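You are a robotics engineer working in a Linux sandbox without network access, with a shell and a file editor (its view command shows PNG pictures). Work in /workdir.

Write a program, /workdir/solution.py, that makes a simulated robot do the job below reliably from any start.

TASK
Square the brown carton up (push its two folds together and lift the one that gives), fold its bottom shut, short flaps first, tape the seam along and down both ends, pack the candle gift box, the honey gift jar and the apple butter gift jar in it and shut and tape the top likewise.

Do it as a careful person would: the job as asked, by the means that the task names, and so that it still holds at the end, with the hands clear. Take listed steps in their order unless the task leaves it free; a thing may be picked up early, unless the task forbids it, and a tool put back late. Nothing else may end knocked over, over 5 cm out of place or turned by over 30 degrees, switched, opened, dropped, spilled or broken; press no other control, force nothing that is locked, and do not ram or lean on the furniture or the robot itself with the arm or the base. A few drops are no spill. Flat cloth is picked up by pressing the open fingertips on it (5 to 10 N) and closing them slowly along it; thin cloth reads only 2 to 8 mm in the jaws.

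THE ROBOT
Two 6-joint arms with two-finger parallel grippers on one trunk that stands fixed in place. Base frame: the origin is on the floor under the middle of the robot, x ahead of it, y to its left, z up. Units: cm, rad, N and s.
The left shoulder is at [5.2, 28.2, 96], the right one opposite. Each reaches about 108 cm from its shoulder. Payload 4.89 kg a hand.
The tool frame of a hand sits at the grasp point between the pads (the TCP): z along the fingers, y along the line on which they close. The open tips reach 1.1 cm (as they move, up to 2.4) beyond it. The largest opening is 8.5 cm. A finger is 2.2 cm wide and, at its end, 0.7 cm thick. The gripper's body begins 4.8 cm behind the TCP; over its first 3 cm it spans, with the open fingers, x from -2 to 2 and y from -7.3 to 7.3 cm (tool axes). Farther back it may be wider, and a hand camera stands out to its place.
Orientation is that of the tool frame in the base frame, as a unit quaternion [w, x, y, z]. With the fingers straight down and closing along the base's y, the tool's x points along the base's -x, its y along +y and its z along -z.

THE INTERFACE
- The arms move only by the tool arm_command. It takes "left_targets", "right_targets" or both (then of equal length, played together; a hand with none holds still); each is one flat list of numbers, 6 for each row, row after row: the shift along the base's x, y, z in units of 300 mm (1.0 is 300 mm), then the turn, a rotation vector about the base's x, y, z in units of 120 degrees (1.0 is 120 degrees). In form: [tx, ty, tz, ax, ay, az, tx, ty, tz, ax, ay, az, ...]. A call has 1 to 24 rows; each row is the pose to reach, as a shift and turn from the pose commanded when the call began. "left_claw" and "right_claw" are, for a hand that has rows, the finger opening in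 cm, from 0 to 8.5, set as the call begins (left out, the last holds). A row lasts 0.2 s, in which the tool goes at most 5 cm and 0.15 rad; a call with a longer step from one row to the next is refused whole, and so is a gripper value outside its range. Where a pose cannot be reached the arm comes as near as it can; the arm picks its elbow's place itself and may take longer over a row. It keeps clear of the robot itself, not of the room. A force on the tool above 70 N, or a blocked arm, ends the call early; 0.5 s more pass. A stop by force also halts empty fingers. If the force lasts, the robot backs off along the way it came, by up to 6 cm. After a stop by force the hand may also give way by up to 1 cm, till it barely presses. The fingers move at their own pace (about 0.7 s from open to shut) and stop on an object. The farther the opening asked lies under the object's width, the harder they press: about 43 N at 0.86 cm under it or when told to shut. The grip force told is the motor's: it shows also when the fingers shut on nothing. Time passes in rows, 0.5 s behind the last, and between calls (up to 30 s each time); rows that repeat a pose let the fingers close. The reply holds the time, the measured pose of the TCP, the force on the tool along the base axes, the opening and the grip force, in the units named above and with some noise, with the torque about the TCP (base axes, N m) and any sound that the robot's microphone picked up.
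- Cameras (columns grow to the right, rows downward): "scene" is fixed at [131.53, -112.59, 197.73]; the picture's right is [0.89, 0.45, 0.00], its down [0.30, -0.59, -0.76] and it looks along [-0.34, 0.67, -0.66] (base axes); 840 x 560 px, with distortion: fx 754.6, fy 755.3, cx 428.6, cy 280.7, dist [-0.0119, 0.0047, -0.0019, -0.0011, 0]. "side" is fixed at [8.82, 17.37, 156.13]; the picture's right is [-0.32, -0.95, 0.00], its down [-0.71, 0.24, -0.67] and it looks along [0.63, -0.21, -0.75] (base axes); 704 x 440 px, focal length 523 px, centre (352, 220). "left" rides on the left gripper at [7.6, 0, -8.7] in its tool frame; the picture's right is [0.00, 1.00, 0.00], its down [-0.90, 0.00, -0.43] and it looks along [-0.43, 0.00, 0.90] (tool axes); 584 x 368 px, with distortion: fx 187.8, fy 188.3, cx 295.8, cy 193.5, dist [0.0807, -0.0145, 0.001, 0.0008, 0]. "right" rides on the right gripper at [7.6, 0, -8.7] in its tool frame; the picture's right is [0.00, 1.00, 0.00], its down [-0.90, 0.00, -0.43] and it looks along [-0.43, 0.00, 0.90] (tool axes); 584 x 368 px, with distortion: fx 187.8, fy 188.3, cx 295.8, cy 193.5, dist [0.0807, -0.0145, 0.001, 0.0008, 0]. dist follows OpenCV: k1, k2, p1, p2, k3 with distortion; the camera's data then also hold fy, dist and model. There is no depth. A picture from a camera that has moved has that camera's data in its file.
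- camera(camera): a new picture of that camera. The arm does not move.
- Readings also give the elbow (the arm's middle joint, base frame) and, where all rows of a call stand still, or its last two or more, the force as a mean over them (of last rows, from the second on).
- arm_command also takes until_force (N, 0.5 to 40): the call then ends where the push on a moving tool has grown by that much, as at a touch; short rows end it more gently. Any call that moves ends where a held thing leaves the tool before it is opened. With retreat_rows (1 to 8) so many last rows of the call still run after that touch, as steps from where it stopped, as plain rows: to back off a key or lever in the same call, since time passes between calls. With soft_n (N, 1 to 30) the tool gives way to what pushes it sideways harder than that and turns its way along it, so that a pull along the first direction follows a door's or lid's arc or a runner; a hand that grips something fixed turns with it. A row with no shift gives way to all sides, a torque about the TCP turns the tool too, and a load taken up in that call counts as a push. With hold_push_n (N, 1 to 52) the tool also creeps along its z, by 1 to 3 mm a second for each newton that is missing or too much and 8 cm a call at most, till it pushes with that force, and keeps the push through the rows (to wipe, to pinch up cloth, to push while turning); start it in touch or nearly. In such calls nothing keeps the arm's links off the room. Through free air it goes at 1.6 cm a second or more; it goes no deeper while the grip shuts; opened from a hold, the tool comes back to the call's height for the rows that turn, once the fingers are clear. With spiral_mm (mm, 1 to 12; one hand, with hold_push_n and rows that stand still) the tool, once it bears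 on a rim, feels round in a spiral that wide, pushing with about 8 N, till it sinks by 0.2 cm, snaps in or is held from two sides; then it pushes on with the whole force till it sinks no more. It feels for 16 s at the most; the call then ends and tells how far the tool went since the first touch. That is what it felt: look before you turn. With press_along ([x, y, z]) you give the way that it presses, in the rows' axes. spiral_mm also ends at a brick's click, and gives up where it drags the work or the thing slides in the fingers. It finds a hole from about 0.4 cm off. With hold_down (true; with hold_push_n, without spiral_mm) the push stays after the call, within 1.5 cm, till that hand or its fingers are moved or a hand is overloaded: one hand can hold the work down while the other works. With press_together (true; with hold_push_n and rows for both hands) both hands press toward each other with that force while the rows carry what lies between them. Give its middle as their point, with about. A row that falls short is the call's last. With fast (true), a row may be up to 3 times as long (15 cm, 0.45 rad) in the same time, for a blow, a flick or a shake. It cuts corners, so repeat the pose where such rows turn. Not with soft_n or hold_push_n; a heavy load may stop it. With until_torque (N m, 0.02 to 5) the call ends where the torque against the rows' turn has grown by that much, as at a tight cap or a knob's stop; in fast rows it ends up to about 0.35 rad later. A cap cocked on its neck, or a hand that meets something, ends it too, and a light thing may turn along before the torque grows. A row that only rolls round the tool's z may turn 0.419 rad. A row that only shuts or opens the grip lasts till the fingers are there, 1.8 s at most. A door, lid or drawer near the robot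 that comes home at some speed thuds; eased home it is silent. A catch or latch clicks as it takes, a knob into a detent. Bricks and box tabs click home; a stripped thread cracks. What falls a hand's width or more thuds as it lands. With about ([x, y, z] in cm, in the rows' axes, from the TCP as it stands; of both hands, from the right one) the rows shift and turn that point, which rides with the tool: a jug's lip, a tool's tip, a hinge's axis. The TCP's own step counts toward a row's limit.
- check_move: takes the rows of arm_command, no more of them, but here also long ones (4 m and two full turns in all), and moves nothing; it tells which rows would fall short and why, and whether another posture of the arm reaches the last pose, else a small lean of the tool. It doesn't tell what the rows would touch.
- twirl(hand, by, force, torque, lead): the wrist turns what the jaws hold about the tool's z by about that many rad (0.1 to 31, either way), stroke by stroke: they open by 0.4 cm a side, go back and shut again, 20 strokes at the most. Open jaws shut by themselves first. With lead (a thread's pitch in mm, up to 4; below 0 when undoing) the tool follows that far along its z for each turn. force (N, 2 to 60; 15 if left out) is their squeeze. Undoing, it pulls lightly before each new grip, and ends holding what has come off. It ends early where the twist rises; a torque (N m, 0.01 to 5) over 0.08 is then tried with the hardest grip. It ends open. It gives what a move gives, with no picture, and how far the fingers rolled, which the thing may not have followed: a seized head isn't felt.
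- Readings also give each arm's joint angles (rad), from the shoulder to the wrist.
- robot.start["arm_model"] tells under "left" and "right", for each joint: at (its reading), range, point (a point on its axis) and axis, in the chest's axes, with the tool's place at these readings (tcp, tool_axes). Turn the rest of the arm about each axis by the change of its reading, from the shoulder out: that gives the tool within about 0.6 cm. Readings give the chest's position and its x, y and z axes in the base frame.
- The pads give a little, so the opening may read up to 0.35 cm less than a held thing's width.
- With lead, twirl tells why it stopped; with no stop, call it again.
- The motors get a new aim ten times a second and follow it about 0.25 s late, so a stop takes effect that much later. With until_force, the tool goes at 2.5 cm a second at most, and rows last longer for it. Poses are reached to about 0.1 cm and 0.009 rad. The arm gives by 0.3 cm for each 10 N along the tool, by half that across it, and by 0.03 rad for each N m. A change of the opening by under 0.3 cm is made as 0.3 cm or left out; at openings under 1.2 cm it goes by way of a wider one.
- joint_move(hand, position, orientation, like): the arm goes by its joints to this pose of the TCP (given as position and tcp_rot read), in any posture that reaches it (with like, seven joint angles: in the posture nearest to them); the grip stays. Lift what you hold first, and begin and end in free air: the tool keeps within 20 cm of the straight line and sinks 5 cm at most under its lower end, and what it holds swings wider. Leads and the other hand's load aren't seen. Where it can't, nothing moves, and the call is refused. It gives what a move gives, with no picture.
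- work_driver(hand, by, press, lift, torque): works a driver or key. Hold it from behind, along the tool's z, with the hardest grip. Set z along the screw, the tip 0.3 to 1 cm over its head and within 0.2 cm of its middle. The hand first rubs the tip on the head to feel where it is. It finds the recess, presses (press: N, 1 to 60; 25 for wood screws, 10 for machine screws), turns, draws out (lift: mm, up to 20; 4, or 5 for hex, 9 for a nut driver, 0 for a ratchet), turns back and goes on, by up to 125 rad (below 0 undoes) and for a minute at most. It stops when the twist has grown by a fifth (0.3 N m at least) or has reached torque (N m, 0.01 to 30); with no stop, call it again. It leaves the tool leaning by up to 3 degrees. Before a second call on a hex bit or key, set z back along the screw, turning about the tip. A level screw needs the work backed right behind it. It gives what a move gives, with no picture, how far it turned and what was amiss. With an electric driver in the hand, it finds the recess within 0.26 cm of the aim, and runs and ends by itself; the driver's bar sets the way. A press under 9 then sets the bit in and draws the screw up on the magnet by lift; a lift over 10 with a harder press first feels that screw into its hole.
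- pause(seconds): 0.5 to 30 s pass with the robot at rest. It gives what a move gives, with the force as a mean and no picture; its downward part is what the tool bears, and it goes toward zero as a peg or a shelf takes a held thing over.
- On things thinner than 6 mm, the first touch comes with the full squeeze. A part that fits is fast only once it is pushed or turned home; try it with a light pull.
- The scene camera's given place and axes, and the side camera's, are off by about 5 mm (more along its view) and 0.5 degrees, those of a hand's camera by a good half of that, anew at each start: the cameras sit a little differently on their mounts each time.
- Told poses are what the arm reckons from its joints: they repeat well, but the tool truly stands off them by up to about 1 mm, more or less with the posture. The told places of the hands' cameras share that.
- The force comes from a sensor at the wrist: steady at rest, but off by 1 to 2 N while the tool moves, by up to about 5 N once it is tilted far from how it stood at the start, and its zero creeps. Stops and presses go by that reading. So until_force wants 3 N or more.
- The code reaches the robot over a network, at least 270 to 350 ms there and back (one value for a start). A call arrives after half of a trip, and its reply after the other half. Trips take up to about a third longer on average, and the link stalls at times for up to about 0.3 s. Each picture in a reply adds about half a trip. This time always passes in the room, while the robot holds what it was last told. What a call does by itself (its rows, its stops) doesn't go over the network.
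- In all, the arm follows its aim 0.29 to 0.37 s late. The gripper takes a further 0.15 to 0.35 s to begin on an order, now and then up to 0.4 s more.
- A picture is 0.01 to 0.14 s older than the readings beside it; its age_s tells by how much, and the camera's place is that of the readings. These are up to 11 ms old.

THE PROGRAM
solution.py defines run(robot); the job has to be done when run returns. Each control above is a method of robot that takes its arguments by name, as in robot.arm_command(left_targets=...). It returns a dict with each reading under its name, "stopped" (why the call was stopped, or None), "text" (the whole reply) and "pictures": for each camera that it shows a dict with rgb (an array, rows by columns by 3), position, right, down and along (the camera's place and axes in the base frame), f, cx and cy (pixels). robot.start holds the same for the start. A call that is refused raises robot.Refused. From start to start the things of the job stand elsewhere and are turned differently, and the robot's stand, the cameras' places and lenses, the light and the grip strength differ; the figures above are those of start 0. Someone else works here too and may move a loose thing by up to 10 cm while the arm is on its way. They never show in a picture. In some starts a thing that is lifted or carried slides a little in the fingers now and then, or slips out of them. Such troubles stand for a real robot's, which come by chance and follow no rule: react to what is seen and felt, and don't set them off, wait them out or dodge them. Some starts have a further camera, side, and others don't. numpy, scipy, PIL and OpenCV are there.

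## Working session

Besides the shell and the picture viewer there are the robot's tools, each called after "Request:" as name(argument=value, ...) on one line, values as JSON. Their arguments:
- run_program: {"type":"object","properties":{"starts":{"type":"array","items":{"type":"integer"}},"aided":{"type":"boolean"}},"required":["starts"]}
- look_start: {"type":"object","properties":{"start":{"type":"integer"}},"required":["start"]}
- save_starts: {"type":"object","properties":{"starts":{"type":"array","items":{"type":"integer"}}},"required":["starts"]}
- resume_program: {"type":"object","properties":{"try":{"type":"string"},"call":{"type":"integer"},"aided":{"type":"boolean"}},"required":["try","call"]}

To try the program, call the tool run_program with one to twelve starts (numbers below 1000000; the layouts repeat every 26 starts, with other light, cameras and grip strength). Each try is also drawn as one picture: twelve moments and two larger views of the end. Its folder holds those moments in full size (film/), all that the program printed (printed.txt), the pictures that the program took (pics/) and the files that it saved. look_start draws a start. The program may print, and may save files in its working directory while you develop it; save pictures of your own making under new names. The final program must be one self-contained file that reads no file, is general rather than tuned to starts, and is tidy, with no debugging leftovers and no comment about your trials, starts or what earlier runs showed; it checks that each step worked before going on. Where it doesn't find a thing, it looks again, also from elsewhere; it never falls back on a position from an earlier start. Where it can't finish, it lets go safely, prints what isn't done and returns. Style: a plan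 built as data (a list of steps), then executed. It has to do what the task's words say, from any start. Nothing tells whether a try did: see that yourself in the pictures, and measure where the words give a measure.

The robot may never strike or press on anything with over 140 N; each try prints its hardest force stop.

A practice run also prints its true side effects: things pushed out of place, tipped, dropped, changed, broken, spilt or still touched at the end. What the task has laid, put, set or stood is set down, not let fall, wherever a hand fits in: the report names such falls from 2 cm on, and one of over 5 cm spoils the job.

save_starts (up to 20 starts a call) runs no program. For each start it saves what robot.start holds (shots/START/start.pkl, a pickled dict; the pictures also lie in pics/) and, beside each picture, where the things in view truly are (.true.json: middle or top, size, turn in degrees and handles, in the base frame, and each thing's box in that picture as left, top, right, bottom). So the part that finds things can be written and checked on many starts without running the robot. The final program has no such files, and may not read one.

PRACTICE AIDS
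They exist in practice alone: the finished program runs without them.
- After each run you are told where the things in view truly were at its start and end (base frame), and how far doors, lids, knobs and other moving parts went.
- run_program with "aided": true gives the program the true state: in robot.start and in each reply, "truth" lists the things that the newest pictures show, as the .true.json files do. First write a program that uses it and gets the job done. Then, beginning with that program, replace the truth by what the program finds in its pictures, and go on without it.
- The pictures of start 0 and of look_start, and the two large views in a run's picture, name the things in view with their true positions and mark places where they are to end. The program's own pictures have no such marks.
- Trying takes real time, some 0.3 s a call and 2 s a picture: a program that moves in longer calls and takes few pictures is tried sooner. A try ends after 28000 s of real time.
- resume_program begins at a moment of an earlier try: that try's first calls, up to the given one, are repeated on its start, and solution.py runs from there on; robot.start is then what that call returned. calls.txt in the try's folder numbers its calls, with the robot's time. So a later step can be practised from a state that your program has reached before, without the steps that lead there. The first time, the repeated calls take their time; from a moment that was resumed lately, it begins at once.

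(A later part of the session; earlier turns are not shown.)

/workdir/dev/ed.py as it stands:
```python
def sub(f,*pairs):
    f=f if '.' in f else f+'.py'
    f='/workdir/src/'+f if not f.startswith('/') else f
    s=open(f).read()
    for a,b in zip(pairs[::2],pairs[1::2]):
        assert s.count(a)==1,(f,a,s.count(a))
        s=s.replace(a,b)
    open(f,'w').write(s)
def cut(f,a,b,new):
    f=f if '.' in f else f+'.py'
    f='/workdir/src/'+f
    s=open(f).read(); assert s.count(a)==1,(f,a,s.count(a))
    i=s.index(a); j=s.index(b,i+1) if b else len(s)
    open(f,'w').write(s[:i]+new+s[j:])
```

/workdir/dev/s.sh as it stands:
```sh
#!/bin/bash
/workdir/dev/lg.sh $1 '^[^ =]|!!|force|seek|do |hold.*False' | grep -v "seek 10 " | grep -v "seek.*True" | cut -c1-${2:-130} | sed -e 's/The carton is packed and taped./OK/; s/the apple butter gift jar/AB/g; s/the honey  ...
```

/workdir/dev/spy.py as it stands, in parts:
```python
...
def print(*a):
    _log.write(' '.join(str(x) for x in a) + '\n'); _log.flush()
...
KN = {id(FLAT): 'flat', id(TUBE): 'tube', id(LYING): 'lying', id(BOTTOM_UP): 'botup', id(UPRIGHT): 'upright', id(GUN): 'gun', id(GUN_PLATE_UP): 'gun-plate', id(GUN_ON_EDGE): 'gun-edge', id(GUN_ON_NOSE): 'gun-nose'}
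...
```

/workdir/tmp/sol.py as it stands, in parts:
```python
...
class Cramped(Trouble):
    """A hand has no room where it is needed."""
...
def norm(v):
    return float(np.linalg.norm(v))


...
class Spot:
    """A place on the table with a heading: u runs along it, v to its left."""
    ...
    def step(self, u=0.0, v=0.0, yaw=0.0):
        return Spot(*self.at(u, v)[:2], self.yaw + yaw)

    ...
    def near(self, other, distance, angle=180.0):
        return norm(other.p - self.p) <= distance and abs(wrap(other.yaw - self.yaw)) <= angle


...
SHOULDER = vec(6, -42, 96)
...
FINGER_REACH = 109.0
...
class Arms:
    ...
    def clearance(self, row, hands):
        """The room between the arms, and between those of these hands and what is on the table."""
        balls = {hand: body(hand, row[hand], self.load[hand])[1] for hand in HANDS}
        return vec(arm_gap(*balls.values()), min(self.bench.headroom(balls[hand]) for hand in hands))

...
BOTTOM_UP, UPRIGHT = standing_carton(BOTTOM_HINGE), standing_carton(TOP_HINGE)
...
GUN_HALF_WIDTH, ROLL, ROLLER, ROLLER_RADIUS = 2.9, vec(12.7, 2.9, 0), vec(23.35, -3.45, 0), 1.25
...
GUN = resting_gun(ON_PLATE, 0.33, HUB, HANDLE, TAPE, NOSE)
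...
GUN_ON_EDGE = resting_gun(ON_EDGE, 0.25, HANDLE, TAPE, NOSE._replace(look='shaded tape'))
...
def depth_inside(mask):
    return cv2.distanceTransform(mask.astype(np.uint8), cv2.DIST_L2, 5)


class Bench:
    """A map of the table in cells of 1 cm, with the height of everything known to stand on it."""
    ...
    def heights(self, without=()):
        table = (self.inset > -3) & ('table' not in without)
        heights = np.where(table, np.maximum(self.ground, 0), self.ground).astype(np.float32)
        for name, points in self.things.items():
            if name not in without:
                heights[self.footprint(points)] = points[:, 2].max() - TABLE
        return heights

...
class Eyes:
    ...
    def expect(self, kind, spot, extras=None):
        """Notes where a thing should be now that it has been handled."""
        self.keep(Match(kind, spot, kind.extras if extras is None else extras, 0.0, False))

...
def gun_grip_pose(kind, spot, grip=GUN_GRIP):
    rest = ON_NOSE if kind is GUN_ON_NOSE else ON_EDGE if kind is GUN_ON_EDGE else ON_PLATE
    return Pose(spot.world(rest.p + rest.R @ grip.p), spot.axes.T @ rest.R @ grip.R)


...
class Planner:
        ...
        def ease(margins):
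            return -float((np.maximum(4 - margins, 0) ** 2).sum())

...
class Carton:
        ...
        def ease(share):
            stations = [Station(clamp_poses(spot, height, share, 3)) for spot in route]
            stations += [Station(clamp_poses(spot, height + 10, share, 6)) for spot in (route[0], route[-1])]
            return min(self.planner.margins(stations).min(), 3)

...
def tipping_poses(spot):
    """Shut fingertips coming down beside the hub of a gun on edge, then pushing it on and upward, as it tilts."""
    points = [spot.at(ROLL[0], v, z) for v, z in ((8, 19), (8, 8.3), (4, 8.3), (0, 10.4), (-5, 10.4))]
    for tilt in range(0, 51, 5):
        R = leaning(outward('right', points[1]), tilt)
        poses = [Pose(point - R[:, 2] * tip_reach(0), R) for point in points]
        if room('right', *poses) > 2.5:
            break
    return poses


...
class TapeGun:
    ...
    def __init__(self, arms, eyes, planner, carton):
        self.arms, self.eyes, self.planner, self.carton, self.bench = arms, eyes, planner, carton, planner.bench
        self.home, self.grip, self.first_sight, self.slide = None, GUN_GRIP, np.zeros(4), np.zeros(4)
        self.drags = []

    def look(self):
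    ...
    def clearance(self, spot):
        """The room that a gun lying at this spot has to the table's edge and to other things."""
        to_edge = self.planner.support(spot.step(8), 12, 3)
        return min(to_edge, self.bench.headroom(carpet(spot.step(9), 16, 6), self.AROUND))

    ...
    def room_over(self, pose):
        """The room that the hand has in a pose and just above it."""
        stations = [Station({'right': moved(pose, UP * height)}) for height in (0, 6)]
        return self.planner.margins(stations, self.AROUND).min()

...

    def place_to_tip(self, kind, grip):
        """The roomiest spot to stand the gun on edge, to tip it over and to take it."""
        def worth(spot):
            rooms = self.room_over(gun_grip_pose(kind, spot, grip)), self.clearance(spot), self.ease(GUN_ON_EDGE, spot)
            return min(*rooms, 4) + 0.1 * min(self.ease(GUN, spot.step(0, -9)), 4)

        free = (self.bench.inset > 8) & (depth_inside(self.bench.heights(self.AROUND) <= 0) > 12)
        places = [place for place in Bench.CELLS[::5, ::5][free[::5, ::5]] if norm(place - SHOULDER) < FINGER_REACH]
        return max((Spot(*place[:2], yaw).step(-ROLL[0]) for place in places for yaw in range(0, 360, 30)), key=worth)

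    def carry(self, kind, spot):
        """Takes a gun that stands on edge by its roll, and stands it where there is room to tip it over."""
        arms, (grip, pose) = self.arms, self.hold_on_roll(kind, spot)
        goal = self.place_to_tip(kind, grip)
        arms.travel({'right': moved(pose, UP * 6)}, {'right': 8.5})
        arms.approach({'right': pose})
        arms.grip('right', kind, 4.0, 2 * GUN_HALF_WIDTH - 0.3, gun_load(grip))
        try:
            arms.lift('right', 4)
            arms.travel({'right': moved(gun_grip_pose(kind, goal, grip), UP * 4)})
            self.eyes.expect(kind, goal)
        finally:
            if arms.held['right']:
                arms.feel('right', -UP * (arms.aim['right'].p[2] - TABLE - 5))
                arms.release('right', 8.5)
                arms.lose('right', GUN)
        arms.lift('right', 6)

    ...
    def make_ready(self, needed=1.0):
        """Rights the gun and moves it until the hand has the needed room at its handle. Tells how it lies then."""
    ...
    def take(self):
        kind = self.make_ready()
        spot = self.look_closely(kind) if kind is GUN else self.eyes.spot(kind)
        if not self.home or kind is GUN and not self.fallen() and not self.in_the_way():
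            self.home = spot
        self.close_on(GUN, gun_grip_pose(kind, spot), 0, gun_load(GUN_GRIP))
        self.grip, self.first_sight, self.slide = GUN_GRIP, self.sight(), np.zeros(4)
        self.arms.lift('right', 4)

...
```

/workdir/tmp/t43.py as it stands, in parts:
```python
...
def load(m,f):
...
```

```bash
cd /workdir; cat src/7_carton.py src/9_plan.py
```

```text
# ---------------------------------------------------------------- working on the carton

def both(opening):
    return dict.fromkeys(HANDS, opening)


def distance_to(spot, points):
    """The least distance from the standing carton at this spot to any of these points, seen from above."""
    return np.linalg.norm(np.maximum(np.abs(spot.local(points)[:, :2]) - (END, SIDE), 0), axis=1).min()


class Carton:
    """Slides, squares, turns and folds the carton."""

    def __init__(self, arms, eyes, planner):
        self.arms, self.eyes, self.planner = arms, eyes, planner

    def look(self, *kinds):
        return self.eyes.inspect(lambda match: self.eyes.look_from(watch_poses(match)), *kinds)

    def come_down(self, poses, claws, height=7.0):
        self.arms.travel(lifted(poses, height), claws)
        self.arms.approach(poses)

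    def rise(self, height):
        poses = lifted(self.arms.aim, height)
        self.arms.move({hand: within_reach(hand, poses[hand]) for hand in HANDS}, step=2.0)

    def slide_once(self, route):
        """Takes the flat carton along a route under two fingertips, set as far apart as the arms allow."""
        def worth(choice):
            stations = [slide_poses(spot, *choice) for spot in (route[0], route[len(route) // 2], route[-1])]
            on_table = min(bench.read(bench.inset, pose.p) for poses in stations for pose in poses.values())
            return 3 * min(3.0, on_table, self.planner.margins(map(Station, stations)).min()) + choice[1]

        bench = self.planner.bench
        choices = [(way, reach) for way in range(0, 360, 15) for reach in (7, 9, 11, 13, 15, 17)
                   if reach * abs(cos(way)) <= HALF_FLAT - 2.5 and reach * abs(sin(way)) <= HALF_TUBE - 2.5]
        choice = max(choices, key=worth)
        start = slide_poses(route[0], *choice)
        self.arms.travel(lifted(start, 2.5), both(0))
        heights = {hand: self.arms.feel(hand, -UP * 4.5)[2] - start[hand].p[2] - 0.3 for hand in HANDS}
        self.arms.move(*({hand: moved(pose, UP * heights[hand]) for hand, pose in slide_poses(spot, *choice).items()}
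                         for spot in route), step=1.0, turn=0.06)
        self.rise(6)
        self.eyes.expect(FLAT, route[-1])

    def slide(self):
        """Brings the flat carton to where it can be squared."""
        goal = self.planner.square
        enough = min(1.5, self.planner.squaring_margins(goal).min() - 0.8)
        for _ in range(7):
            spot = self.look(FLAT).spot
            if spot.near(goal, 3, 8) and self.planner.squaring_margins(spot).min() >= enough:
                return
            route = self.planner.slide_route(spot, goal)[0]
            self.slide_once([stop for stop in route if abs(wrap(stop.yaw - spot.yaw)) <= 45])
        raise Trouble('the carton does not slide to its place')

    def open_up(self, spot):
        """Pushes the two folds together and lifts the one that gives. Tells the spot as the fingers felt it."""
        arms = self.arms
        arms.travel(lifted({'left': heel_pose(spot, 0, 1.5), 'right': fold_pose(spot, 0, -1.7, 0.3)}, 3), both(5))
        for hand in HANDS:
            arms.feel(hand, -UP * 4)
            if arms.aim[hand].p[2] > TABLE + tip_reach(5) + 0.5:
                raise Trouble(f'the {hand} hand came down on the carton')
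            arms.shift(hand, UP * 0.05)
        arms.feel('right', -spot.u * 5, force=8)
        heel, fold = arms.aim['left'], arms.aim['right']
        if abs((fold.p - heel.p) @ spot.u - 2 * HALF_FLAT - 2.0) > 1.0:
            raise Trouble('the folds are not between the hands')
        spot = spot.step(spot.local(heel.p)[0] + HALF_LENGTH + 1.1)
        arms.move({'left': moved(heel, spot.u * 1.4), 'right': moved(fold, -spot.u * 1.65)}, step=0.2)
        stages = ((5, 1.4, 1.65, 1.0), (10, 1.4, 1.6, 1.0), (20, 0.8, 1.0, 1.0),
                  (30, 0.4, 0.5, 1.3), (45, 0.2, 0.3, 1.6), (60, 0.0, 0.1, 1.6))
        arms.move(*({'left': moved(heel, spot.u * push), 'right': fold_pose(spot, angle, press, depth)}
                    for angle, push, press, depth in stages), step=0.6)
        return spot

    def square(self):
        """Opens the carton into a tube and bends it past square, since its creases spring back."""
        arms, match = self.arms, self.look(self.eyes.known['carton'].kind)
        if match.kind is FLAT:
            self.slide()
            spot, angle = self.open_up(self.eyes.spot(FLAT).step(-HALF_WIDTH)), 60
        else:
            spot, angle = match.spot, match.extras[0]
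            self.come_down({'left': heel_pose(spot, 0, 1.0), 'right': fold_pose(spot, angle, -1.5)}, both(5), 15)
        self.eyes.expect(TUBE, spot, (angle,))
        arms.move(*({'left': heel_pose(spot, lean, gap)} for lean, gap in ((0, 0.5), (38, 1.0), (38, 0.5))),
                  step=1.0, turn=0.08)
        arms.move(*({'right': fold_pose(spot, a, 0.1)} for a in np.arange(angle + 5, 108, 5)), step=1.3)
        arms.move(*({'left': moved(heel_pose(spot, 38, gap), UP * height), 'right': fold_pose(spot, a, 0.2)}
                    for gap, height, a in ((6.5, 3, 108), (14.5, 12, 112))), step=2.0)
        arms.move(*({'right': fold_pose(spot, a, 0.2)} for a in range(115, 136, 5)), step=1.0)
        arms.wait(15)
        arms.move(*({'right': fold_pose(spot, a, 0.2 if a > 100 else -0.2)} for a in range(130, 59, -5)), step=1.3)
        arms.shift('right', UP * 8)
        self.eyes.expect(TUBE, spot)
        self.check_square()

    def check_square(self):
        match = self.look(TUBE)
        if match.extras[0] < 12:
            self.eyes.expect(FLAT, match.spot.step(HALF_WIDTH))
        if match.extras[0] < 68:
            raise Trouble(f'the walls stand at only {match.extras[0]:.0f} degrees')

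    def best_hold(self, route, height):
        """The room that the hands have to take the carton along a route, and the roll of theirs that gives the most."""
        def ease(share):
            stations = [Station(clamp_poses(spot, height, share, 3)) for spot in route]
            stations += [Station(clamp_poses(spot, height + 10, share, 6)) for spot in (route[0], route[-1])]
            return min(self.planner.margins(stations).min(), 3)

        return max(((ease(share), share) for share in (0.5, 0.25, 0.75, 0, 1)), key=lambda choice: choice[0])

    def carry(self, start, goal, heights, turning, lift=1.5):
        """Squeezes the carton between the hands and sets it on another spot, with or without a quarter turn there."""
        def poses(spot, share, gap, raised=0.0):
            angle = 90 * share * turning
            return clamp_poses(spot, heights[0] * cos(angle) + heights[1] * sin(angle) + raised, share, gap)

        arms, route = self.arms, [start.toward(goal, share) for share in np.linspace(0, 1, 6)]
        first = 0 if turning else self.best_hold(route, heights[0])[1]
        if self.planner.margins([Station(poses(spot, first, 3)) for spot in route]).min() < -1.5:
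            raise Trouble('the arms cannot get round the carton')
        arms.travel(lifted(poses(start, first, 5.5), 8), CLAMP_CLAWS)
        arms.approach(poses(start, first, 3.0))
        rest = {hand: arms.force(hand) for hand in HANDS}
        arms.move(poses(start, first, -0.35), step=0.4)
        raised = 0.0
        try:
            if min((arms.force(hand) - rest[hand]) @ out for hand, out in at_ends(start)) < 3:
                raise Trouble('the carton is not between the hands')
            raised = lift
            arms.move(*(poses(spot, first, -0.35, lift) for spot in route),
                      *(poses(goal, share, -0.35, lift) for share in np.linspace(0, 1, 13) if turning), step=1.5)
        finally:
            held = lifted(arms.aim, -raised)
            apart = unit((held['right'].p - held['left'].p) * vec(1, 1, 0))
            opened = [{'left': moved(held['left'], -apart * gap), 'right': moved(held['right'], apart * gap)}
                      for gap in (0.85, 3.4, 5.9)]
            arms.move(held, opened[0], step=0.4)
            arms.move(opened[1], lifted(opened[2], 10), step=1.5)

    def turn(self, before, after, heights):
        """Turns the carton by a quarter, away from the robot, onto the work spot."""
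        match = self.look(before, after) if self.eyes.known['carton'].kind is after else self.look(before)
        if match.kind is before:
            middle = match.spot.step(HALF_WIDTH * cos(match.extras[0])) if before is TUBE else match.spot
            self.carry(middle, self.planner.work, heights, True)
            self.eyes.expect(after, self.planner.work)
            if self.look(after, before).kind is not after:
                raise Trouble('the carton did not turn')

    def grip_height(self, match):
        """How high to take the standing carton: at the middle of its walls, or higher to clear what lies beside it."""
        middle = HALF_TUBE if match.kind is BOTTOM_UP else 6.3
        return max((middle, middle + 2.5), key=lambda height: min(self.best_hold([match.spot], height)[0], 1.0))

    def take_to(self, match, goal):
        """Takes the standing carton to another spot, and finds it there."""
        self.carry(match.spot, goal, [self.grip_height(match)] * 2, False, 0.6 if match.kind is BOTTOM_UP else 0.0)
        self.eyes.expect(match.kind, goal, match.extras)
        return self.look(match.kind)

    def settle(self, kind):
        """Finds the standing carton, and takes it back to the work spot if it has come far from there."""
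        match = self.look(kind)
        return match if match.spot.near(self.planner.work, 3, 8) else self.take_to(match, self.planner.work)

    def give_way(self, name):
        """Takes the standing carton away from a thing that has fallen beside it. Tells whether there was any need."""
        def worth(goal):
            route = [match.spot.toward(goal, share) for share in (0.2, 0.6, 1)]
            others = min(planner.bench.headroom(carpet(spot, END, SIDE), ('table', 'carton', name)) for spot in route)
            lack = min(self.best_hold([goal], height)[0] - 2, others - 2, planner.support(goal, END, SIDE) - 1, 0)
            gaps = min(distance_to(goal, points), 16) + 3 * min(distance_to(route[0], points), 2)
            return gaps + 10 * lack - 0.1 * norm(goal.p - match.spot.p)

        planner, match, points = self.planner, self.eyes.known['carton'], extent(self.eyes.known[name])
        if match.kind not in (BOTTOM_UP, UPRIGHT) or distance_to(match.spot, points) > 12:
            return False
        match = self.look(match.kind)
        height = self.grip_height(match)
        steps = [heading(way) * length for way in range(0, 360, 20) for length in (6, 11, 16)]
        self.take_to(match, max((match.spot.step(*step[:2]) for step in steps), key=worth))
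        return True

    def bend(self, poses, angles, seconds, guarded=()):
        """Takes a pair of flaps through angles and holds them at the last. Both hands must feel their flap there."""
        rest = {hand: self.arms.force(hand) for hand in HANDS}
        if guarded and self.arms.move(*map(poses, guarded), step=0.5, until=20):
            self.arms.move(poses(guarded[0]), step=1.0)
            raise Jammed('the flaps catch on something')
        self.arms.move(*map(poses, angles), step=0.7)
        self.arms.wait(seconds)
        if min(norm(self.arms.force(hand) - rest[hand]) for hand in HANDS) < 1.3:
            raise Trouble('a hand has missed its flap')

    def fold_short_flaps(self, kind, hinge):
        """Bends both short flaps far past level and holds them there, so that they stay down."""
        match = self.settle(kind)
        poses = partial(short_flap_poses, match.spot, hinge)
        self.come_down(poses(0, 3), both(3))
        self.bend(poses, range(151, 158, 3), 15, guarded=range(0, 150, 5))
        self.arms.move(*map(poses, range(150, 59, -10)), lifted(poses(60), 10), step=1.2)
        self.eyes.expect(kind, match.spot, (90, 90, *match.extras[2:]))

    def fold_long_flaps(self, kind, hinge, start):
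        """Folds both long flaps down from an angle and holds them, so that one hand can shut them later."""
        spot = self.settle(kind).spot
        poses = partial(long_flap_poses, spot, hinge)
        self.come_down(poses(start, 2.0), both(6), 5)
        try:
            self.bend(poses, range(65, 101, 5), 20, guarded=range(start, 61, 5))
        except Jammed:
            self.rise(10)
            self.fold_short_flaps(kind, hinge)
            raise
        self.arms.move(*map(poses, range(95, 19, -5)), lifted(poses(20, 3), 6), step=1.0)
        self.eyes.expect(kind, spot, (90, 90, 52, 52))

    def spread_flaps(self):
        """Bends the long top flaps outward, to make room for a hand."""
        spot = self.settle(UPRIGHT).spot
        poses = partial(spread_poses, spot)
        self.come_down(poses(0, 1.5), both(3))
        self.bend(poses, range(0, 81, 5), 2)
        self.arms.move(*map(poses, range(75, 19, -5)), lifted(poses(20), 8), step=1.5)
        self.eyes.expect(UPRIGHT, spot, (0, 0, -44, -44))


# ---------------------------------------------------------------- the job

Step = namedtuple('Step', 'what do')
TRIES = 5


class Job:
    def __init__(self, robot):
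        self.bench = Bench()
        self.arms = Arms(robot, self.bench)
        self.eyes = Eyes(robot, self.arms, self.bench)
        self.planner = Planner(self.eyes, self.bench)
        self.carton = Carton(self.arms, self.eyes, self.planner)
        self.gifts = Gifts(self.arms, self.eyes, self.planner, self.carton)
        self.gun = TapeGun(self.arms, self.eyes, self.planner, self.carton)
        self.rake = Rake(self.arms, self.eyes, self.planner, self.gifts, self.gun)
        self.taper = Taper(self.arms, self.eyes, self.carton, self.gun)

    def plan(self):
        carton, gifts, taper = self.carton, self.gifts, self.taper
        return [Step('find the things', self.eyes.take_stock),
                Step('choose where to work', self.planner.choose),
                Step('clear the way', gifts.clear_the_way),
                Step('bring the tape gun within reach', self.rake.fetch),
                Step('square the carton', carton.square),
                Step('turn it bottom up', partial(carton.turn, TUBE, BOTTOM_UP, (SIDE, HALF_TUBE))),
                Step('fold the short bottom flaps', partial(carton.fold_short_flaps, BOTTOM_UP, BOTTOM_HINGE)),
                Step('fold the long bottom flaps', partial(carton.fold_long_flaps, BOTTOM_UP, BOTTOM_HINGE, 0)),
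                Step('tape the bottom', partial(taper.tape, BOTTOM_UP, BOTTOM_HINGE)),
                Step('lay the carton on its side', partial(carton.turn, BOTTOM_UP, LYING, (HALF_TUBE, SIDE))),
                Step('stand it on its bottom', partial(carton.turn, LYING, UPRIGHT, (SIDE, 6.3))),
                Step('spread the long top flaps', carton.spread_flaps),
                *(Step(f'pack the {kind.name}', partial(gifts.pack, kind)) for kind in GOODS),
                Step('fold the short top flaps', partial(carton.fold_short_flaps, UPRIGHT, TOP_HINGE)),
                Step('fold the long top flaps', partial(carton.fold_long_flaps, UPRIGHT, TOP_HINGE, -55)),
                Step('tape the top', partial(taper.tape, UPRIGHT, TOP_HINGE)),
                Step('leave the tape gun in order', self.gun.tidy),
                Step('take the hands away', partial(self.arms.travel, {hand: aside(hand) for hand in HANDS}))]

    def let_go(self):
        """Gets the hands clear, and sets down whatever they hold."""
        actions = [partial(self.arms.back_off, hand) for hand in HANDS] + [self.gun.put_back, self.gifts.put_down_held]
        for action in actions:
            try:
                action()
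            except Trouble as trouble:
                print(f'letting go: {trouble}')

    def attempt(self, step):
        for _ in range(TRIES):
            try:
                step.do()
                return True
            except Trouble as trouble:
                print(f'{step.what}: {trouble}')
                self.let_go()
        return False


def run(robot):
    job = Job(robot)
    plan = job.plan()
    for index, step in enumerate(plan):
        if not job.attempt(step):
            print('Not done: ' + '; '.join(left.what for left in plan[index:]))
            return
    print('The carton is packed and taped.')
```

```bash
cd /workdir; cat dev/x_drop.py; cat dev/b.sh; cat dev/lg.sh; ls runs | tail -20
```

```text
import random
RND = random.Random()
def _drop(job, kind, hinge):
    """takes the gun and lets it fall somewhere on the ways that it is carried"""
    arms, gun, taper = job.arms, job.gun, job.taper
    spot, top = job.eyes.spot(kind), hinge + 0.4
    at = partial(taper.at, spot)
    gun.take()
    phase = RND.choice(OPT.get('phases', ['rise', 'rise', 'over', 'down', 'travel', 'travel', 'travel']))
    arms.travel({'left': moved(pin_pose(spot, top), spot.v * 12 + UP * 10)})
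    way = {'rise': (at(-END - 4, top - 5.4, 180, 0, 42), at(-END - 4, top + 5, 180, 0, 42)),
           'over': (at(-END - 4, top + 5, 180, 0, 42), at(END + 4, top + 5, 90, 0, 0)),
           'down': (at(END + 4, top + 5, 90, 0, 0), at(taper.WAITING, top - 2, 90, 0, 0))}
    share = RND.random()
    if phase == 'travel':
        rows = arms.free_route(at(taper.WAITING, 5, 90, 0, 0))
        arms.move(*({'right': body('right', row['right'])[0]} for row in rows[:max(2, int(len(rows) * (0.3 + 0.7 * share)))]), step=4.5, turn=0.14)
    else:
        arms.travel(at(taper.WAITING, 5, 90, 0, 0))
        path = [at(taper.WAITING, top - 2, 90, 0, 0), at(END + 4, top + 5, 90, 0, 0), at(-END - 4, top + 5, 180, 0, 42)]
        n = {'down': 1, 'over': 2, 'rise': 3}[phase]
        a, b = way[phase]
        arms.move(*path[:n], {'right': between(a['right'], b['right'], 20)[int(share * 20)]})
    print('-- DROP', CLOCK[1], phase, '%.2f' % share)
    arms.lose('right', GUN)
    arms.play({'right': [arms.aim['right']] * 12}, {'right': 8.5})
    arms.play({'right': [arms.aim['right']] * 4}, {'right': 0})
    if arms.holds('right'): print('   still held', arms.opening('right')); arms.held['right'] = GUN; arms.load['right'] = gun_load(gun.grip); arms.lost.clear()
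    job.eyes.take('scene')
    g, c = TRUTH['red tape gun'], carton_truth(kind)
    print('   fell', 'red tape gun' in NOW, spot.local(vec(*g['centre'])).round(0), 'yaw', round(wrap(g['yaw'] - spot.yaw)), 'tilt', g.get('tilt'), 'carton', c and (spot.local(c.p).round(0)[:2], round(wrap(c.yaw - spot.yaw, 180))))
    job.let_go()

_attempt3 = Job.attempt
def attempt3(s, step):
    if not _attempt3(s, step): return False
    if step.what in ('tape the bottom', 'tape the top'):
        kind, hinge = step.do.args
        RND.seed(int(s.planner.work.p[0] * 1000) + OPT.get('seed', 0) + int(hinge))
        for _ in range(OPT['drops'][kind is UPRIGHT]):
            try: _drop(s, kind, hinge)
            except Trouble as t: print('cannot drop', t); s.let_go()
            if not _attempt3(s, Step('recover', step.do)) or not _attempt3(s, Step('tidy', s.gun.tidy)): return False
    return True
Job.attempt = attempt3
#!/bin/bash
# b.sh ['{opt}' [experiment file]] -> solution.py with spy (dev); b.sh final -> plain
cd /workdir; cat src/[0-9]*.py > tmp/sol.py; cat tmp/sol.py > solution.py
if [ "$1" != final ]; then echo "OPT = ${1:-{\}}" >> solution.py; cat dev/spy.py >> solution.py; fi
if [ -n "$2" ]; then cat dev/$2 >> solution.py; fi
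python3 -c "import ast;ast.parse(open('/workdir/solution.py').read())"
#!/bin/bash
# lg.sh [n] [grep pattern]: logs of the newest n runs
for d in $(ls -d /workdir/runs/*/ | tail -${1:-1}); do echo "## $(basename $d)"; grep -E "${2:-.}" $d/log.txt | cut -c1-200; done
102_start166
102_start167
102_start172
103_start165
104_start165
105_start165
106_start0
106_start1
106_start10
106_start14
106_start17
106_start22
106_start4
106_start7
107_start0
107_start1
107_start10
107_start22
107_start4
107_start7
```

```bash
cd /workdir; grep -E 'DROP|fell|   do |^recover|^tidy|Not done: [^l]|Error' runs/107_start0/log.txt | cut -c1-170 | uniq | tail -30 | awk '!s[$0]++' | head -40; echo; grep -E 'DROP|fell|   do |^recover|^tidy|Not done: [^l]|Error' runs/107_start10/log.txt | cut -c1-170 | uniq | head -40; cat dev/spy.py | head -120
```

```text
   do 328 carry
   do 341 carry
   do 354 carry
   do 367 carry
   do 380 carry
   do 393 carry
   do 406 carry
   do 419 carry
recover: the tape gun does not come to lie where it can be taken
   do 432 carton by [-7.  2.] h 15.55
   do 446 carry
   do 464 tip
   do 484 drag
   do 501 drag
   do 518 drag
-- DROP 571 travel 0.43
   fell True [34. 10.  9.] yaw 132 tilt 79 carton (array([-0.,  0.]), 1)
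-- DROP 607 travel 0.76
   fell True [23.  6.  9.] yaw 147 tilt 90 carton (array([-0.,  0.]), 0)
   do 625 carry
recover: there is no free way for the arms
   do 645 carry
   do 661 tip
   do 677 drag
   do 695 drag
   do 738 carton by [ 5. -0.] h 13.05
-- DROP 773 rise 0.04
   fell False [-22.   0.  28.] yaw 1 tilt 90 carton (array([ 2., -1.]), 8)
recover: the tape gun is not to be found
Not done: tape the bottom; lay the carton on its side; stand it on its bottom; spread the long top flaps; pack the candle gift box; pack the honey gift jar; pack the appl

   do 127 drag
   do 140 drag
-- DROP 260 over 0.92
   fell False [19. -0. 39.] yaw 4 tilt 90 carton (array([-11.,  -1.]), 5)
   do 277 carton by [10. -0.] h 13.05
   do 297 drag
   do 315 drag
   do 333 drag
   do 350 drag
   do 367 drag
   do 386 drag
   do 403 drag
   do 416 flip
-- DROP 458 over 0.38
   fell False [-5. -0. 38.] yaw -1 tilt 90 carton (array([-0.,  0.]), 0)
   do 476 flip
   do 502 carry
   do 519 tip
   do 533 carry
   do 546 tip
   do 560 carry
   do 573 tip
   do 587 carry
   do 600 tip
   do 614 carry
   do 627 tip
   do 641 carry
recover: the tape gun does not come to lie where it can be taken
   do 658 tip
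   do 672 carry
   do 685 tip
   do 699 carry
   do 712 tip
   do 726 carry
   do 739 tip
   do 753 carry
   do 766 tip
   do 780 carry
   do 793 tip
   do 807 carry


# ======== development only
import json, traceback, time as _time, builtins
_log = open('log.txt', 'w')
def print(*a):
    _log.write(' '.join(str(x) for x in a) + '\n'); _log.flush()
TRUTH = {}; NOW = set(); CLOCK = [0, 0]
OPT = globals().get('OPT', {})
class Spy:
    def __init__(s, robot):
        s.r = robot; s.Refused = robot.Refused; s.start = dict(robot.start); s.note(robot.start)
        if OPT.get('noside', False): s.start['pictures'] = {k: v for k, v in s.start['pictures'].items() if k != 'side'}
        s.tl = open('truth.jsonl', 'w'); s.fl = open('forces.txt', 'w')
    def note(s, r):
        t = r.get('truth')
        if t:
            NOW.clear()
            for k in (t['things'] if isinstance(t, dict) else t): TRUTH[k['name']] = k; NOW.add(k['name'])
        CLOCK[0] = r.get('t', CLOCK[0])
    def __getattr__(s, name):
        def call(**kw):
            CLOCK[1] += 1
            r = getattr(s.r, name)(**kw); s.note(r)
            if name == 'camera':
                s.tl.write(json.dumps([CLOCK[1], kw['camera'], r.get('truth')]) + '\n'); s.tl.flush()
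            else:
                who = [f.name for f in traceback.extract_stack() if f.name not in ('call', 'play', 'move', 'run', 'attempt', '<module>', 'wrapped', 'shift')][-2:]
                s.fl.write('%d %.0f %s ' % (CLOCK[1], r['t'], '.'.join(who)) + ' '.join('%s %s F%s w%.1f g%.0f' % (h[0], np.round(JOB.planner.work.local(vec(*r[h + '_position'])) if JOB.planner.work else r[h + '_position'], 1), np.round((JOB.planner.work.axes if JOB.planner.work else np.eye(3)) @ r[h + '_contact_force']).astype(int), r[h + '_grip_width'], r[h + '_grip_force']) for h in HANDS) + ' ' + str(r['stopped'] or '')[:60] + ' '.join(re.findall(r'heard:.*', r['text'])) + '\n'); s.fl.flush()
                extra = [l for l in r['text'].split('\n') if 'out of reach' in l or 'thud' in l or 'snap' in l]
                if r['stopped'] and 'changed' not in r['stopped']: extra.append(r['stopped'])
                if r['stopped'] and 'left the tool' in r['stopped']: extra = ['SLIP z %.0f %.0f' % (r['left_position'][2] - 74, r['right_position'][2] - 74)] + extra[:-1]
                if extra and extra != ['heard: snap']: print('   !!', CLOCK[1], '.'.join(who), [e[:110] for e in extra])
                big = max(norm(r[h + '_contact_force']) for h in HANDS)
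                if big > 30 and 'open_up' not in who: print('   force', CLOCK[1], '.'.join(who), round(big))
            return r
        return call
def tflaps(side):
    return [round(TRUTH.get('brown carton %s %s flap' % (s, side), {}).get('now', -999)) for s in ('left', 'right', 'front', 'back')]
def carton_truth(kind):
    c = TRUTH.get('brown carton')
    if not c: return None
    sp = Spot(*c['centre'][:2], c['yaw'])
    if kind is FLAT: return sp.step(7.5)
    if kind is TUBE: return sp
    b = TRUTH.get('brown carton back wall'); l = TRUTH.get('brown carton left wall'); r = TRUTH.get('brown carton right wall')
    for a, bb, along in ((l, r, 0), (c, b, 90)):
        if a and bb and a['name'] in NOW and bb['name'] in NOW and not (along and kind is LYING):
            d = vec(*bb['centre']) - a['centre']
            return Spot(*((vec(*bb['centre']) + a['centre']) / 2)[:2], bearing(d) + along)
def err(m):
    t = None
    if m.kind.name == 'carton': t = carton_truth(m.kind)
    elif m.kind.name == GUN.name and 'red tape gun' in NOW:
        g = TRUTH['red tape gun']; t = Spot(*g['handles'][0][:2], g['yaw'])
    elif m.kind.name in TRUTH: t = Spot(*TRUTH[m.kind.name]['centre'][:2], TRUTH[m.kind.name]['yaw'])
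    e = '' if t is None else 'err %.1f %.1f %.0f' % (*m.spot.local(t.p)[:2], wrap(t.yaw - m.spot.yaw, 180) if m.kind.period else 0)
    if m.kind.name == GUN.name and t: e += ' tilt %s' % g.get('tilt')
    if 'gift' in m.kind.name and t: e += ' tilt %s' % TRUTH[m.kind.name].get('tilt')
    if m.kind is TUBE: e += ' wall %s' % TRUTH.get('brown carton right wall', {}).get('now')
    if m.kind is BOTTOM_UP or m.kind is UPRIGHT: e += ' %s' % tflaps('bottom' if m.kind is BOTTOM_UP else 'top')
    return e
KN = {id(FLAT): 'flat', id(TUBE): 'tube', id(LYING): 'lying', id(BOTTOM_UP): 'botup', id(UPRIGHT): 'upright', id(GUN): 'gun', id(GUN_PLATE_UP): 'gun-plate', id(GUN_ON_EDGE): 'gun-edge', id(GUN_ON_NOSE): 'gun-nose'}
def show(m): return '%s %.1f %.1f %.0f %s s%.2f%s %s' % (KN.get(id(m.kind), m.kind.name[:6] + ('-lying' if 'jar' in m.kind.name and m.kind.period else '')), *m.spot.p[:2], wrap(m.spot.yaw), [round(x) for x in m.extras] or '', m.score, '' if m.sound else '!', err(m))
_keep = Eyes.keep
def keep(s, m):
    if m.sound: print('   see', CLOCK[1], show(m))
    _keep(s, m)
Eyes.keep = keep
_seek = Eyes.seek
def seek(s, views, *kinds):
    ok = _seek(s, views, *kinds)
    if not ok or len(s.known) == 5: print('   seek', CLOCK[1], kinds[0].name, ok)
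    return ok
Eyes.seek = seek
_follow = TapeGun.follow
def follow(s):
    ok = _follow(s)
    if s.slide.any() or not ok: print('   hold', CLOCK[1], (s.grip.p - GUN_GRIP.p).round(1), 'pitch %.1f' % (5 * s.slide[3]), ok)
    return ok
TapeGun.follow = follow
for _n in ('drag', 'tip', 'flip', 'carry'):
    def _w(name, f):
        def wrapped(s, *a):
            print('   do', CLOCK[1], name); return f(s, *a)
        setattr(TapeGun, name, wrapped)
    _w(_n, getattr(TapeGun, _n))
_take_to = Carton.take_to
def take_to(s, m, g):
    print('   do', CLOCK[1], 'carton by', m.spot.local(g.p).round(0)[:2], 'h', s.grip_height(m)); return _take_to(s, m, g)
Carton.take_to = take_to
_choose = Planner.choose
def choose(s):
    try: _choose(s)
    finally: print('   square %.0f %.0f %.0f m%.1f work %.0f %.0f %.0f m%.1f' % (*s.square.p[:2], s.square.yaw, s.squaring_margins(s.square).min(), *s.work.p[:2], s.work.yaw, s.making_margins(s.work).min()))
Planner.choose = choose
_attempt = Job.attempt
def attempt(s, step):
    print('==', step.what, 'call', CLOCK[1], 't %.0f' % CLOCK[0])
    if OPT.get('until') == step.what: return False
    return _attempt(s, step)
Job.attempt = attempt
_init = Job.__init__
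def init(s, robot):
    global JOB
    JOB = s; _init(s, robot)
Job.__init__ = init
_run = run
def run(robot):
    try: _run(Spy(robot))
    except Exception: print(traceback.format_exc()[-700:])
import pickle, glob
def _kinds(): return [k for k in globals().values() if isinstance(k, Kind)]
def _sp(s): return s and (s.p[0], s.p[1], s.yaw)
def _ps(t): return t and Spot(*t)
def dump(j, what):
    ks = _kinds(); p = j.planner
    pickle.dump(dict(what=what, bench={k: v for k, v in j.bench.__dict__.items() if k != 'roofs'}, known={n: (([k is m.kind for k in ks] + [k.name == n for k in ks]).index(True) % len(ks), _sp(m.spot), m.extras) for n, m in j.eyes.known.items()},
                     plan=(_sp(p.square), _sp(p.work), p.busy), home=_sp(j.gun.home), origin=_sp(getattr(j.gun, 'origin', None))), open('state_%d.pkl' % CLOCK[1], 'wb'))
def restore(j):
```

```bash
cd /workdir; grep -n -E 'ROLL|HUB|HANDLE|GUN_ON_EDGE|GUN_HALF|PLATE' src/1_base.py src/3_sight.py src/6_poses.py | cut -c1-190; sed -n '/^502/,/^546/p' runs/107_start10/forces.txt | cut -c1-150 | head -5; grep -E '^(519|52[0-9]|53[0-3]) ' runs/107_start10/forces.txt | cut -c1-150
```

```text
src/3_sight.py:252:GUN_HALF_WIDTH, ROLL, ROLLER, ROLLER_RADIUS = 2.9, vec(12.7, 2.9, 0), vec(23.35, -3.45, 0), 1.25
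src/3_sight.py:253:HUB = Part('red plastic', drum(*ROLL[:2], 3.8, (2.4,)))
src/3_sight.py:254:HANDLE = Part('red plastic', block((-6.2, 6.9), (-1.0, 1.0), (-1.6, 1.6)))
src/3_sight.py:255:TAPE = Part('tape', drum(*ROLL[:2], 5.65, (-2.4, 2.4)))
src/3_sight.py:256:NOSE = Part('unseen', drum(*ROLLER[:2], 1.3, (-GUN_HALF_WIDTH, GUN_HALF_WIDTH)))
src/3_sight.py:262:    lowest = min((part.points @ R[2]).min() for part in (HANDLE, TAPE, NOSE))
src/3_sight.py:263:    return Pose(vec(ROLL[0] - ROLL @ R[0], 0, -lowest), R)
src/3_sight.py:272:    return part.points[part.points[:, 1] > ROLL[1]] * vec(1, 1, -1)
src/3_sight.py:275:ON_PLATE, ON_EDGE, ON_NOSE = gun_rest(0, 0), gun_rest(-90, 23), gun_rest(-90, -51.6)
src/3_sight.py:276:GUN = resting_gun(ON_PLATE, 0.33, HUB, HANDLE, TAPE, NOSE)
src/3_sight.py:277:GUN_PLATE_UP = resting_gun(gun_rest(180, 0), 0.25, HANDLE._replace(points=np.minimum(HANDLE.points, 4.5)),
src/3_sight.py:278:                           HUB._replace(points=beside_plate(HUB)), Part('shaded tape', beside_plate(TAPE)), NOSE)
src/3_sight.py:279:GUN_ON_EDGE = resting_gun(ON_EDGE, 0.25, HANDLE, TAPE, NOSE._replace(look='shaded tape'))
src/3_sight.py:280:GUN_ON_NOSE = resting_gun(ON_NOSE, 0.25, HANDLE, TAPE, NOSE._replace(look='shaded tape'))
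src/3_sight.py:281:GUNS = (GUN, GUN_PLATE_UP, GUN_ON_EDGE, GUN_ON_NOSE)
src/6_poses.py:100:ROLL_GRIPS = [Pose(ROLL - 3 * heading(way), frame(heading(way), vec(side, 0, 0)))
src/6_poses.py:107:            for u, v, radius in ((-4.5, 0, 2.4), (*ROLL[:2], 5.8), (18.5, -1, 3.2), (22.5, -2.8, 3.0))]
src/6_poses.py:111:    rest = ON_NOSE if kind is GUN_ON_NOSE else ON_EDGE if kind is GUN_ON_EDGE else ON_PLATE
src/6_poses.py:121:    across, lever = cross(-spot.v, along), ROLLER[0] - grip.p[0]
src/6_poses.py:124:    origin = spot.at(u, 0, z) + normal * ROLLER_RADIUS - give - axes @ ROLLER
502 1332 improve.travel l [-43.2  29.4  34. ] F[ 0 -1  1] w8.5 g0 r [-28.7   8.   24.2] F[ 0 -2  0] w8.5 g0 
503 1340 carry.travel l [-43.2  29.4  34. ] F[ 0 -1  1] w8.5 g0 r [-30.1   6.4  14.5] F[-2 -2  0] w8.5 g0 
504 1344 carry.approach l [-43.2  29.4  34. ] F[ 0 -1  1] w8.5 g0 r [-30.2   6.4   8.5] F[-1 -2  0] w8.5 g0 
505 1347 carry.grip l [-43.2  29.4  34. ] F[ 0 -1  1] w8.5 g0 r [-30.2   6.4   8.5] F[-1 -2  0] w5.8 g44 
506 1348 carry.lift l [-43.2  29.4  34. ] F[0 0 2] w8.5 g0 r [-30.2   6.4  12.5] F[-1 -2 -5] w5.8 g44 
519 1398 improve.travel l [-43.2  29.4  34. ] F[ 0 -1  1] w8.5 g0 r [40.8 -0.6 24.5] F[-1 -1  0] w8.5 g0 
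520 1400 tip.travel l [-43.2  29.4  34. ] F[ 0 -1  1] w8.5 g0 r [43.8  8.3 21.2] F[-2 -1 -1] w0.0 g36 
521 1406 tip.approach l [-43.2  29.4  34. ] F[ 0 -1  1] w8.5 g0 r [43.8  8.3 10.6] F[-2 -1  0] w0.0 g35 
522 1411 improve.tip l [-43.2  29.4  34. ] F[ 0 -1  1] w8.5 g0 r [46.4 -2.4 12.7] F[-2 -1  0] w0.0 g36 
523 1413 improve.tip l [-43.2  29.4  34. ] F[ 0 -1  1] w8.5 g0 r [46.8 -4.3 12.6] F[-2 -1  0] w0.0 g35 
524 1415 improve.tip l [-43.2  29.4  34. ] F[ 0 -1  0] w8.5 g0 r [46.8 -4.4 20.6] F[-2 -2 -1] w0.0 g36 
525 1418 look_from.travel l [-43.2  29.4  34. ] F[ 0 -1  1] w8.5 g0 r [ 37.7 -12.9  32.4] F[ 0 -2  0] w8.5 g0 
527 1421 look_from.travel l [-43.2  29.4  34. ] F[ 0 -1  1] w8.5 g0 r [46.7 -7.3 24.5] F[-1 -1  0] w8.5 g0 
529 1426 look_from.travel l [-43.2  29.4  34. ] F[ 0 -1  1] w8.5 g0 r [ 36.4 -11.9  32.3] F[ 0 -2  0] w8.5 g0 
531 1430 look_from.travel l [-43.2  29.4  34. ] F[ 0 -1  1] w8.5 g0 r [45.2 -6.1 24.6] F[ 0 -1  0] w8.5 g0 
533 1433 improve.travel l [-43.3  29.3  34. ] F[ 0 -1  1] w8.5 g0 r [45.2 -6.1 24.6] F[-1 -1  0] w8.5 g0 
```

```bash
cd /workdir; sed -n 120,200p dev/spy.py | cut -c1-220; ls runs/107_start10/*.pkl; cat dev/ed.py
```

```text
def restore(j):
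    t, c = OPT['resume']; ks = _kinds()
    c0, f = max((n, f) for f in glob.glob('/workdir/runs/%s*/state_*.pkl' % t) for n in [int(f.split('_')[-1][:-4])] if n <= OPT.get('state', c))
    d = pickle.load(open(f, 'rb'))
    j.bench.__dict__.update(d['bench']); CLOCK[1] = c
    for n, (k, s, e) in d['known'].items(): j.eyes.known[n] = Match(ks[k], _ps(s), e, 0, False)
    j.planner.square, j.planner.work, j.planner.busy = _ps(d['plan'][0]), _ps(d['plan'][1]), d['plan'][2]
    j.gun.home = _ps(d['home'])
    if OPT.get('dropped'): j.gun.home = j.gun.home or j.eyes.spot(GUN); j.bench.note(GUN.name, None); j.arms.lost[GUN.name] = 'right', Spot(*j.arms.aim['right'].p[:2]).p
    return d['what']
_attempt2 = Job.attempt
def attempt2(s, step):
    if OPT.get('resume'):
        if 'what' not in OPT: OPT['what'] = restore(s)
        if step.what != OPT['what']: return True
        del OPT['resume']
        if 'experiment' in globals(): experiment(s); return False
    dump(s, step.what)
    return _attempt2(s, step)
Job.attempt = attempt2
_inside = Gifts.look_inside
def inside(s, *a):
    lies = _inside(s, *a); how = HANDLING[a[1].name]
    print('   in carton', CLOCK[1], lies and (a[2].local(lies.p) - (how.place[0], how.place[1] - how.offset, 0)).round(1), lies and round(wrap(lies.yaw - a[2].yaw - 90, 180)), lies and misplaced(a[1], a[2], lies)); retur
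Gifts.look_inside = inside
_free = Arms.free_route
def free(s, goals):
    first = s.clearance({h: joints(h, s.aim[h])[0] for h in HANDS}, goals)
    if first[1] < -0.3: print('   tight start', CLOCK[1], '.'.join([f.name for f in traceback.extract_stack()][-4:-1]), first.round(1))
    return _free(s, goals)
Arms.free_route = free
_play = Arms.play
def play(s, paths, *a, **k):
    try: return _play(s, paths, *a, **k)
    except Trouble as t:
        if 'out of reach' in str(t):
            print('   text', [l for l in s.reply['text'].split('\n') if 'reach' in l or 'joint ' in l])
            for h, p in paths.items():
                for q in p[::max(1, len(p) // 5)] + p[-1:]: print('     ', h, q.p.round(1), joints(h, q)[0].round(2), round(joints(h, q)[1], 1))
        raise
Arms.play = play
runs/107_start10/state_0.pkl
runs/107_start10/state_100.pkl
runs/107_start10/state_110.pkl
runs/107_start10/state_119.pkl
runs/107_start10/state_12.pkl
runs/107_start10/state_264.pkl
runs/107_start10/state_286.pkl
runs/107_start10/state_462.pkl
runs/107_start10/state_61.pkl
runs/107_start10/state_653.pkl
runs/107_start10/state_87.pkl
def sub(f,*pairs):
    f=f if '.' in f else f+'.py'
    f='/workdir/src/'+f if not f.startswith('/') else f
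    s=open(f).read()
    for a,b in zip(pairs[::2],pairs[1::2]):
        assert s.count(a)==1,(f,a,s.count(a))
        s=s.replace(a,b)
    open(f,'w').write(s)
def cut(f,a,b,new):
    f=f if '.' in f else f+'.py'
    f='/workdir/src/'+f
    s=open(f).read(); assert s.count(a)==1,(f,a,s.count(a))
    i=s.index(a); j=s.index(b,i+1) if b else len(s)
    open(f,'w').write(s[:i]+new+s[j:])
```

```bash
cd /workdir; cat > tmp/e.py <<'E'
import sys; sys.path.insert(0,'/workdir/dev')
from ed import *
cut('8b_gun', '    def place_to_tip', '    def carry', '''    def place_to_tip(self, kind, grip):
        """The roomiest spot to stand the gun on edge, to tip it over and to take it, shunning those tried in vain."""
        free = (self.bench.inset > 8) & (depth_inside(self.bench.heights(self.AROUND) <= 0) > 12)
        places = [place for place in Bench.CELLS[::5, ::5][free[::5, ::5]] if norm(place - SHOULDER) < FINGER_REACH]
        choices = []
        for place, yaw in itertools.product(places, range(0, 360, 30)):
            spot = Spot(*place[:2], yaw).step(-ROLL[0])
            rooms = self.room_over(gun_grip_pose(kind, spot, grip)), self.clearance(spot), self.ease(GUN_ON_EDGE, spot)
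            if min(rooms) > 0 and rooms[-1] > 1.0:
                tried = sum(spot.near(old, 12, 45) for old in self.stands)
                choices.append((min(*rooms, 4) + 0.1 * min(self.ease(GUN, spot.step(0, -9)), 4) - tried, spot))
        if not choices:
            raise Cramped('there is no room to tip the tape gun over')
        return max(choices, key=lambda choice: choice[0])[1]

''')
sub('8b_gun', "        self.drags = []\n", "        self.drags, self.stands = [], []\n",
 "            self.eyes.expect(kind, goal)\n        finally:", "            self.eyes.expect(kind, goal)\n            self.stands.append(goal)\n        finally:",
 "        kind = self.make_ready()\n", "        kind = self.make_ready()\n        self.stands.clear()\n",
 "((8, 19), (8, 8.3), (4, 8.3), (0, 10.4), (-5, 10.4))", "((8, 19), (8, 9.3), (4, 9.3), (0, 11.2), (-5, 11.2))")
E
python3 tmp/e.py; dev/b.sh '{"resume": ("107_start10", 518), "state": 462, "until": "lay the carton on its side"}'; python3 - <<'E'
import pickle
for n in (119,264,286,462):
    d=pickle.load(open('/workdir/runs/107_start10/state_%d.pkl'%n,'rb')); print(n,d['what'],d['known'].get('red tape gun'),d['home'])
E
grep -E 'see 51[0-9]|see 52[0-9]' runs/107_start10/log.txt; sed -n '515,521p' runs/107_start10/calls.txt | cut -c1-100
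```

```text
119 tape the bottom None None
264 recover None (np.float64(103.17981537519633), np.float64(-41.492962838291085), np.float64(6.072505746271219))
286 tidy None (np.float64(103.17981537519633), np.float64(-41.492962838291085), np.float64(6.072505746271219))
462 recover None (np.float64(103.17981537519633), np.float64(-41.492962838291085), np.float64(6.072505746271219))
   see 518 gun-edge 88.9 -34.1 -30  s182.96 err -0.1 0.4 0 tilt 90
   see 528 gun-edge 87.0 -37.1 -57  s155.11 err -0.2 0.5 0 tilt 90
515 1391.1 s arm_command
516 1391.5 s camera
517 1394.1 s arm_command
518 1394.4 s camera
519 1397.7 s arm_command
520 1400.2 s arm_command
521 1405.5 s arm_command
```

```bash
cd /workdir; cat > dev/x_tip2.py <<'E'

def experiment(job):
    gun = job.gun
    gun.home = Spot(103.2, -41.5, 6)
    job.eyes.expect(BOTTOM_UP, job.planner.work, (90, 90, 90, 90))
    job.eyes.expect(GUN_ON_EDGE, Spot(88.9, -34.1, -30))
    print('ready', KN[id(gun.make_ready())], CLOCK[1])
E
dev/b.sh '{"resume": ("107_start10", 518), "state": 119}' x_tip2.py
```

```text
(no output)
```

Request:
resume_program(try="107_start10", call=518, aided=true)

```text
start 10: the program ran to its end; ended at 1591 s after 71 calls; force stops 0; side effects: none; picture: runs/108_start10/film.png
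truly, at the start (base frame, cm): candle gift box middle [67.3, 4.6, 75.6], turned -43.0 degrees; brown carton inside top [74.8, -13.1, 81.8], turned -73.0 degrees; honey gift jar middle [75.3, 9.3, 77.0], turned -157.0 degrees; apple butter gift jar middle [52.2, 2.6, 77.0], turned -158.0 degrees; brown carton back bottom flap middle [75.1, -28.7, 75.1], turned to 0.0 degrees (shut 90.0, open 0.0); brown carton right bottom flap middle [76.5, -31.9, 74.4], turned to -0.0 degrees (shut 90.0, open 0.0); brown carton front bottom flap middle [70.6, -14.4, 74.2], turned to 0.0 degrees (shut 90.0, open 0.0); brown carton left bottom flap middle [69.9, -10.9, 74.8], turned to 0.0 degrees (shut 90.0, open 0.0); brown carton back wall middle [84.1, -25.9, 75.1], turned to 178.0 degrees (shut 90.0, open 0.0); brown carton right wall middle [85.1, -29.3, 74.4], turned to 2.0 degrees (shut 90.0, open 0.0)
truly, at the end (base frame, cm): brown carton middle [59.3, -15.0, 87.1], turned -49.0 degrees; candle gift box middle [59.8, 22.4, 75.6], turned -172.0 degrees; brown carton inside top [65.0, -10.0, 92.1], turned -49.0 degrees; honey gift jar middle [76.0, 22.0, 77.0], turned 163.0 degrees; apple butter gift jar middle [38.6, 14.6, 77.0], turned -145.0 degrees; red tape gun middle [93.1, -28.0, 78.6], turned 60.0 degrees; brown carton right top flap middle [72.5, -18.5, 78.2], turned to -0.2 degrees (shut 90.0, open 0.0); brown carton right wall middle [72.5, -18.5, 87.1], turned to 88.5 degrees (shut 90.0, open 0.0); brown carton right bottom flap middle [70.1, -15.6, 92.2], turned to 92.5 degrees (shut 90.0, open 0.0); brown carton front top flap middle [59.3, -15.0, 77.8], turned to 0.4 degrees (shut 90.0, open 0.0); brown carton back top flap middle [71.0, -5.2, 77.8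], turned to 1.2 degrees (shut 90.0, open 0.0); brown carton back wall middle [71.0, -5.2, 87.1], turned to 91.5 degrees (shut 90.0, open 0.0); brown carton front bottom flap middle [62.1, -12.5, 92.7], turned to 90.4 degrees (shut 90.0, open 0.0); brown carton back bottom flap middle [68.2, -7.7, 92.7], turned to 90.4 degrees (shut 90.0, open 0.0)
truly, parts that move: brown carton back bottom flap turns from 90 (shut) to 0 (open) degrees: 0 at the start, 0 to 90.4 on the way, 90.4 at the end; brown carton right bottom flap turns from 90 (shut) to 0 (open) degrees: -0 at the start, -0 to 146.3 on the way, 92.5 at the end; brown carton front bottom flap turns from 90 (shut) to 0 (open) degrees: 0 at the start, 0 to 90.5 on the way, 90.4 at the end; brown carton left bottom flap turns from 90 (shut) to 0 (open) degrees: 0 at the start, 0 to 154.8 on the way, 93.2 at the end; brown carton back wall turns from 90 (shut) to 0 (open) degrees: 178 at the start, 46 to 178 on the way, 91.5 at the end; brown carton right wall turns from 90 (shut) to 0 (open) degrees: 2 at the start, 2 to 134 on the way, 88.5 at the end; brown carton right top flap turns from 90 (shut) to 0 (open) degrees: -0 at the start, -0.2 to -0 on the way, -0.2 at the end; brown carton back top flap turns from 90 (shut) to 0 (open) degrees: 0 at the start, 0 to 1.5 on the way, 1.2 at the end
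```

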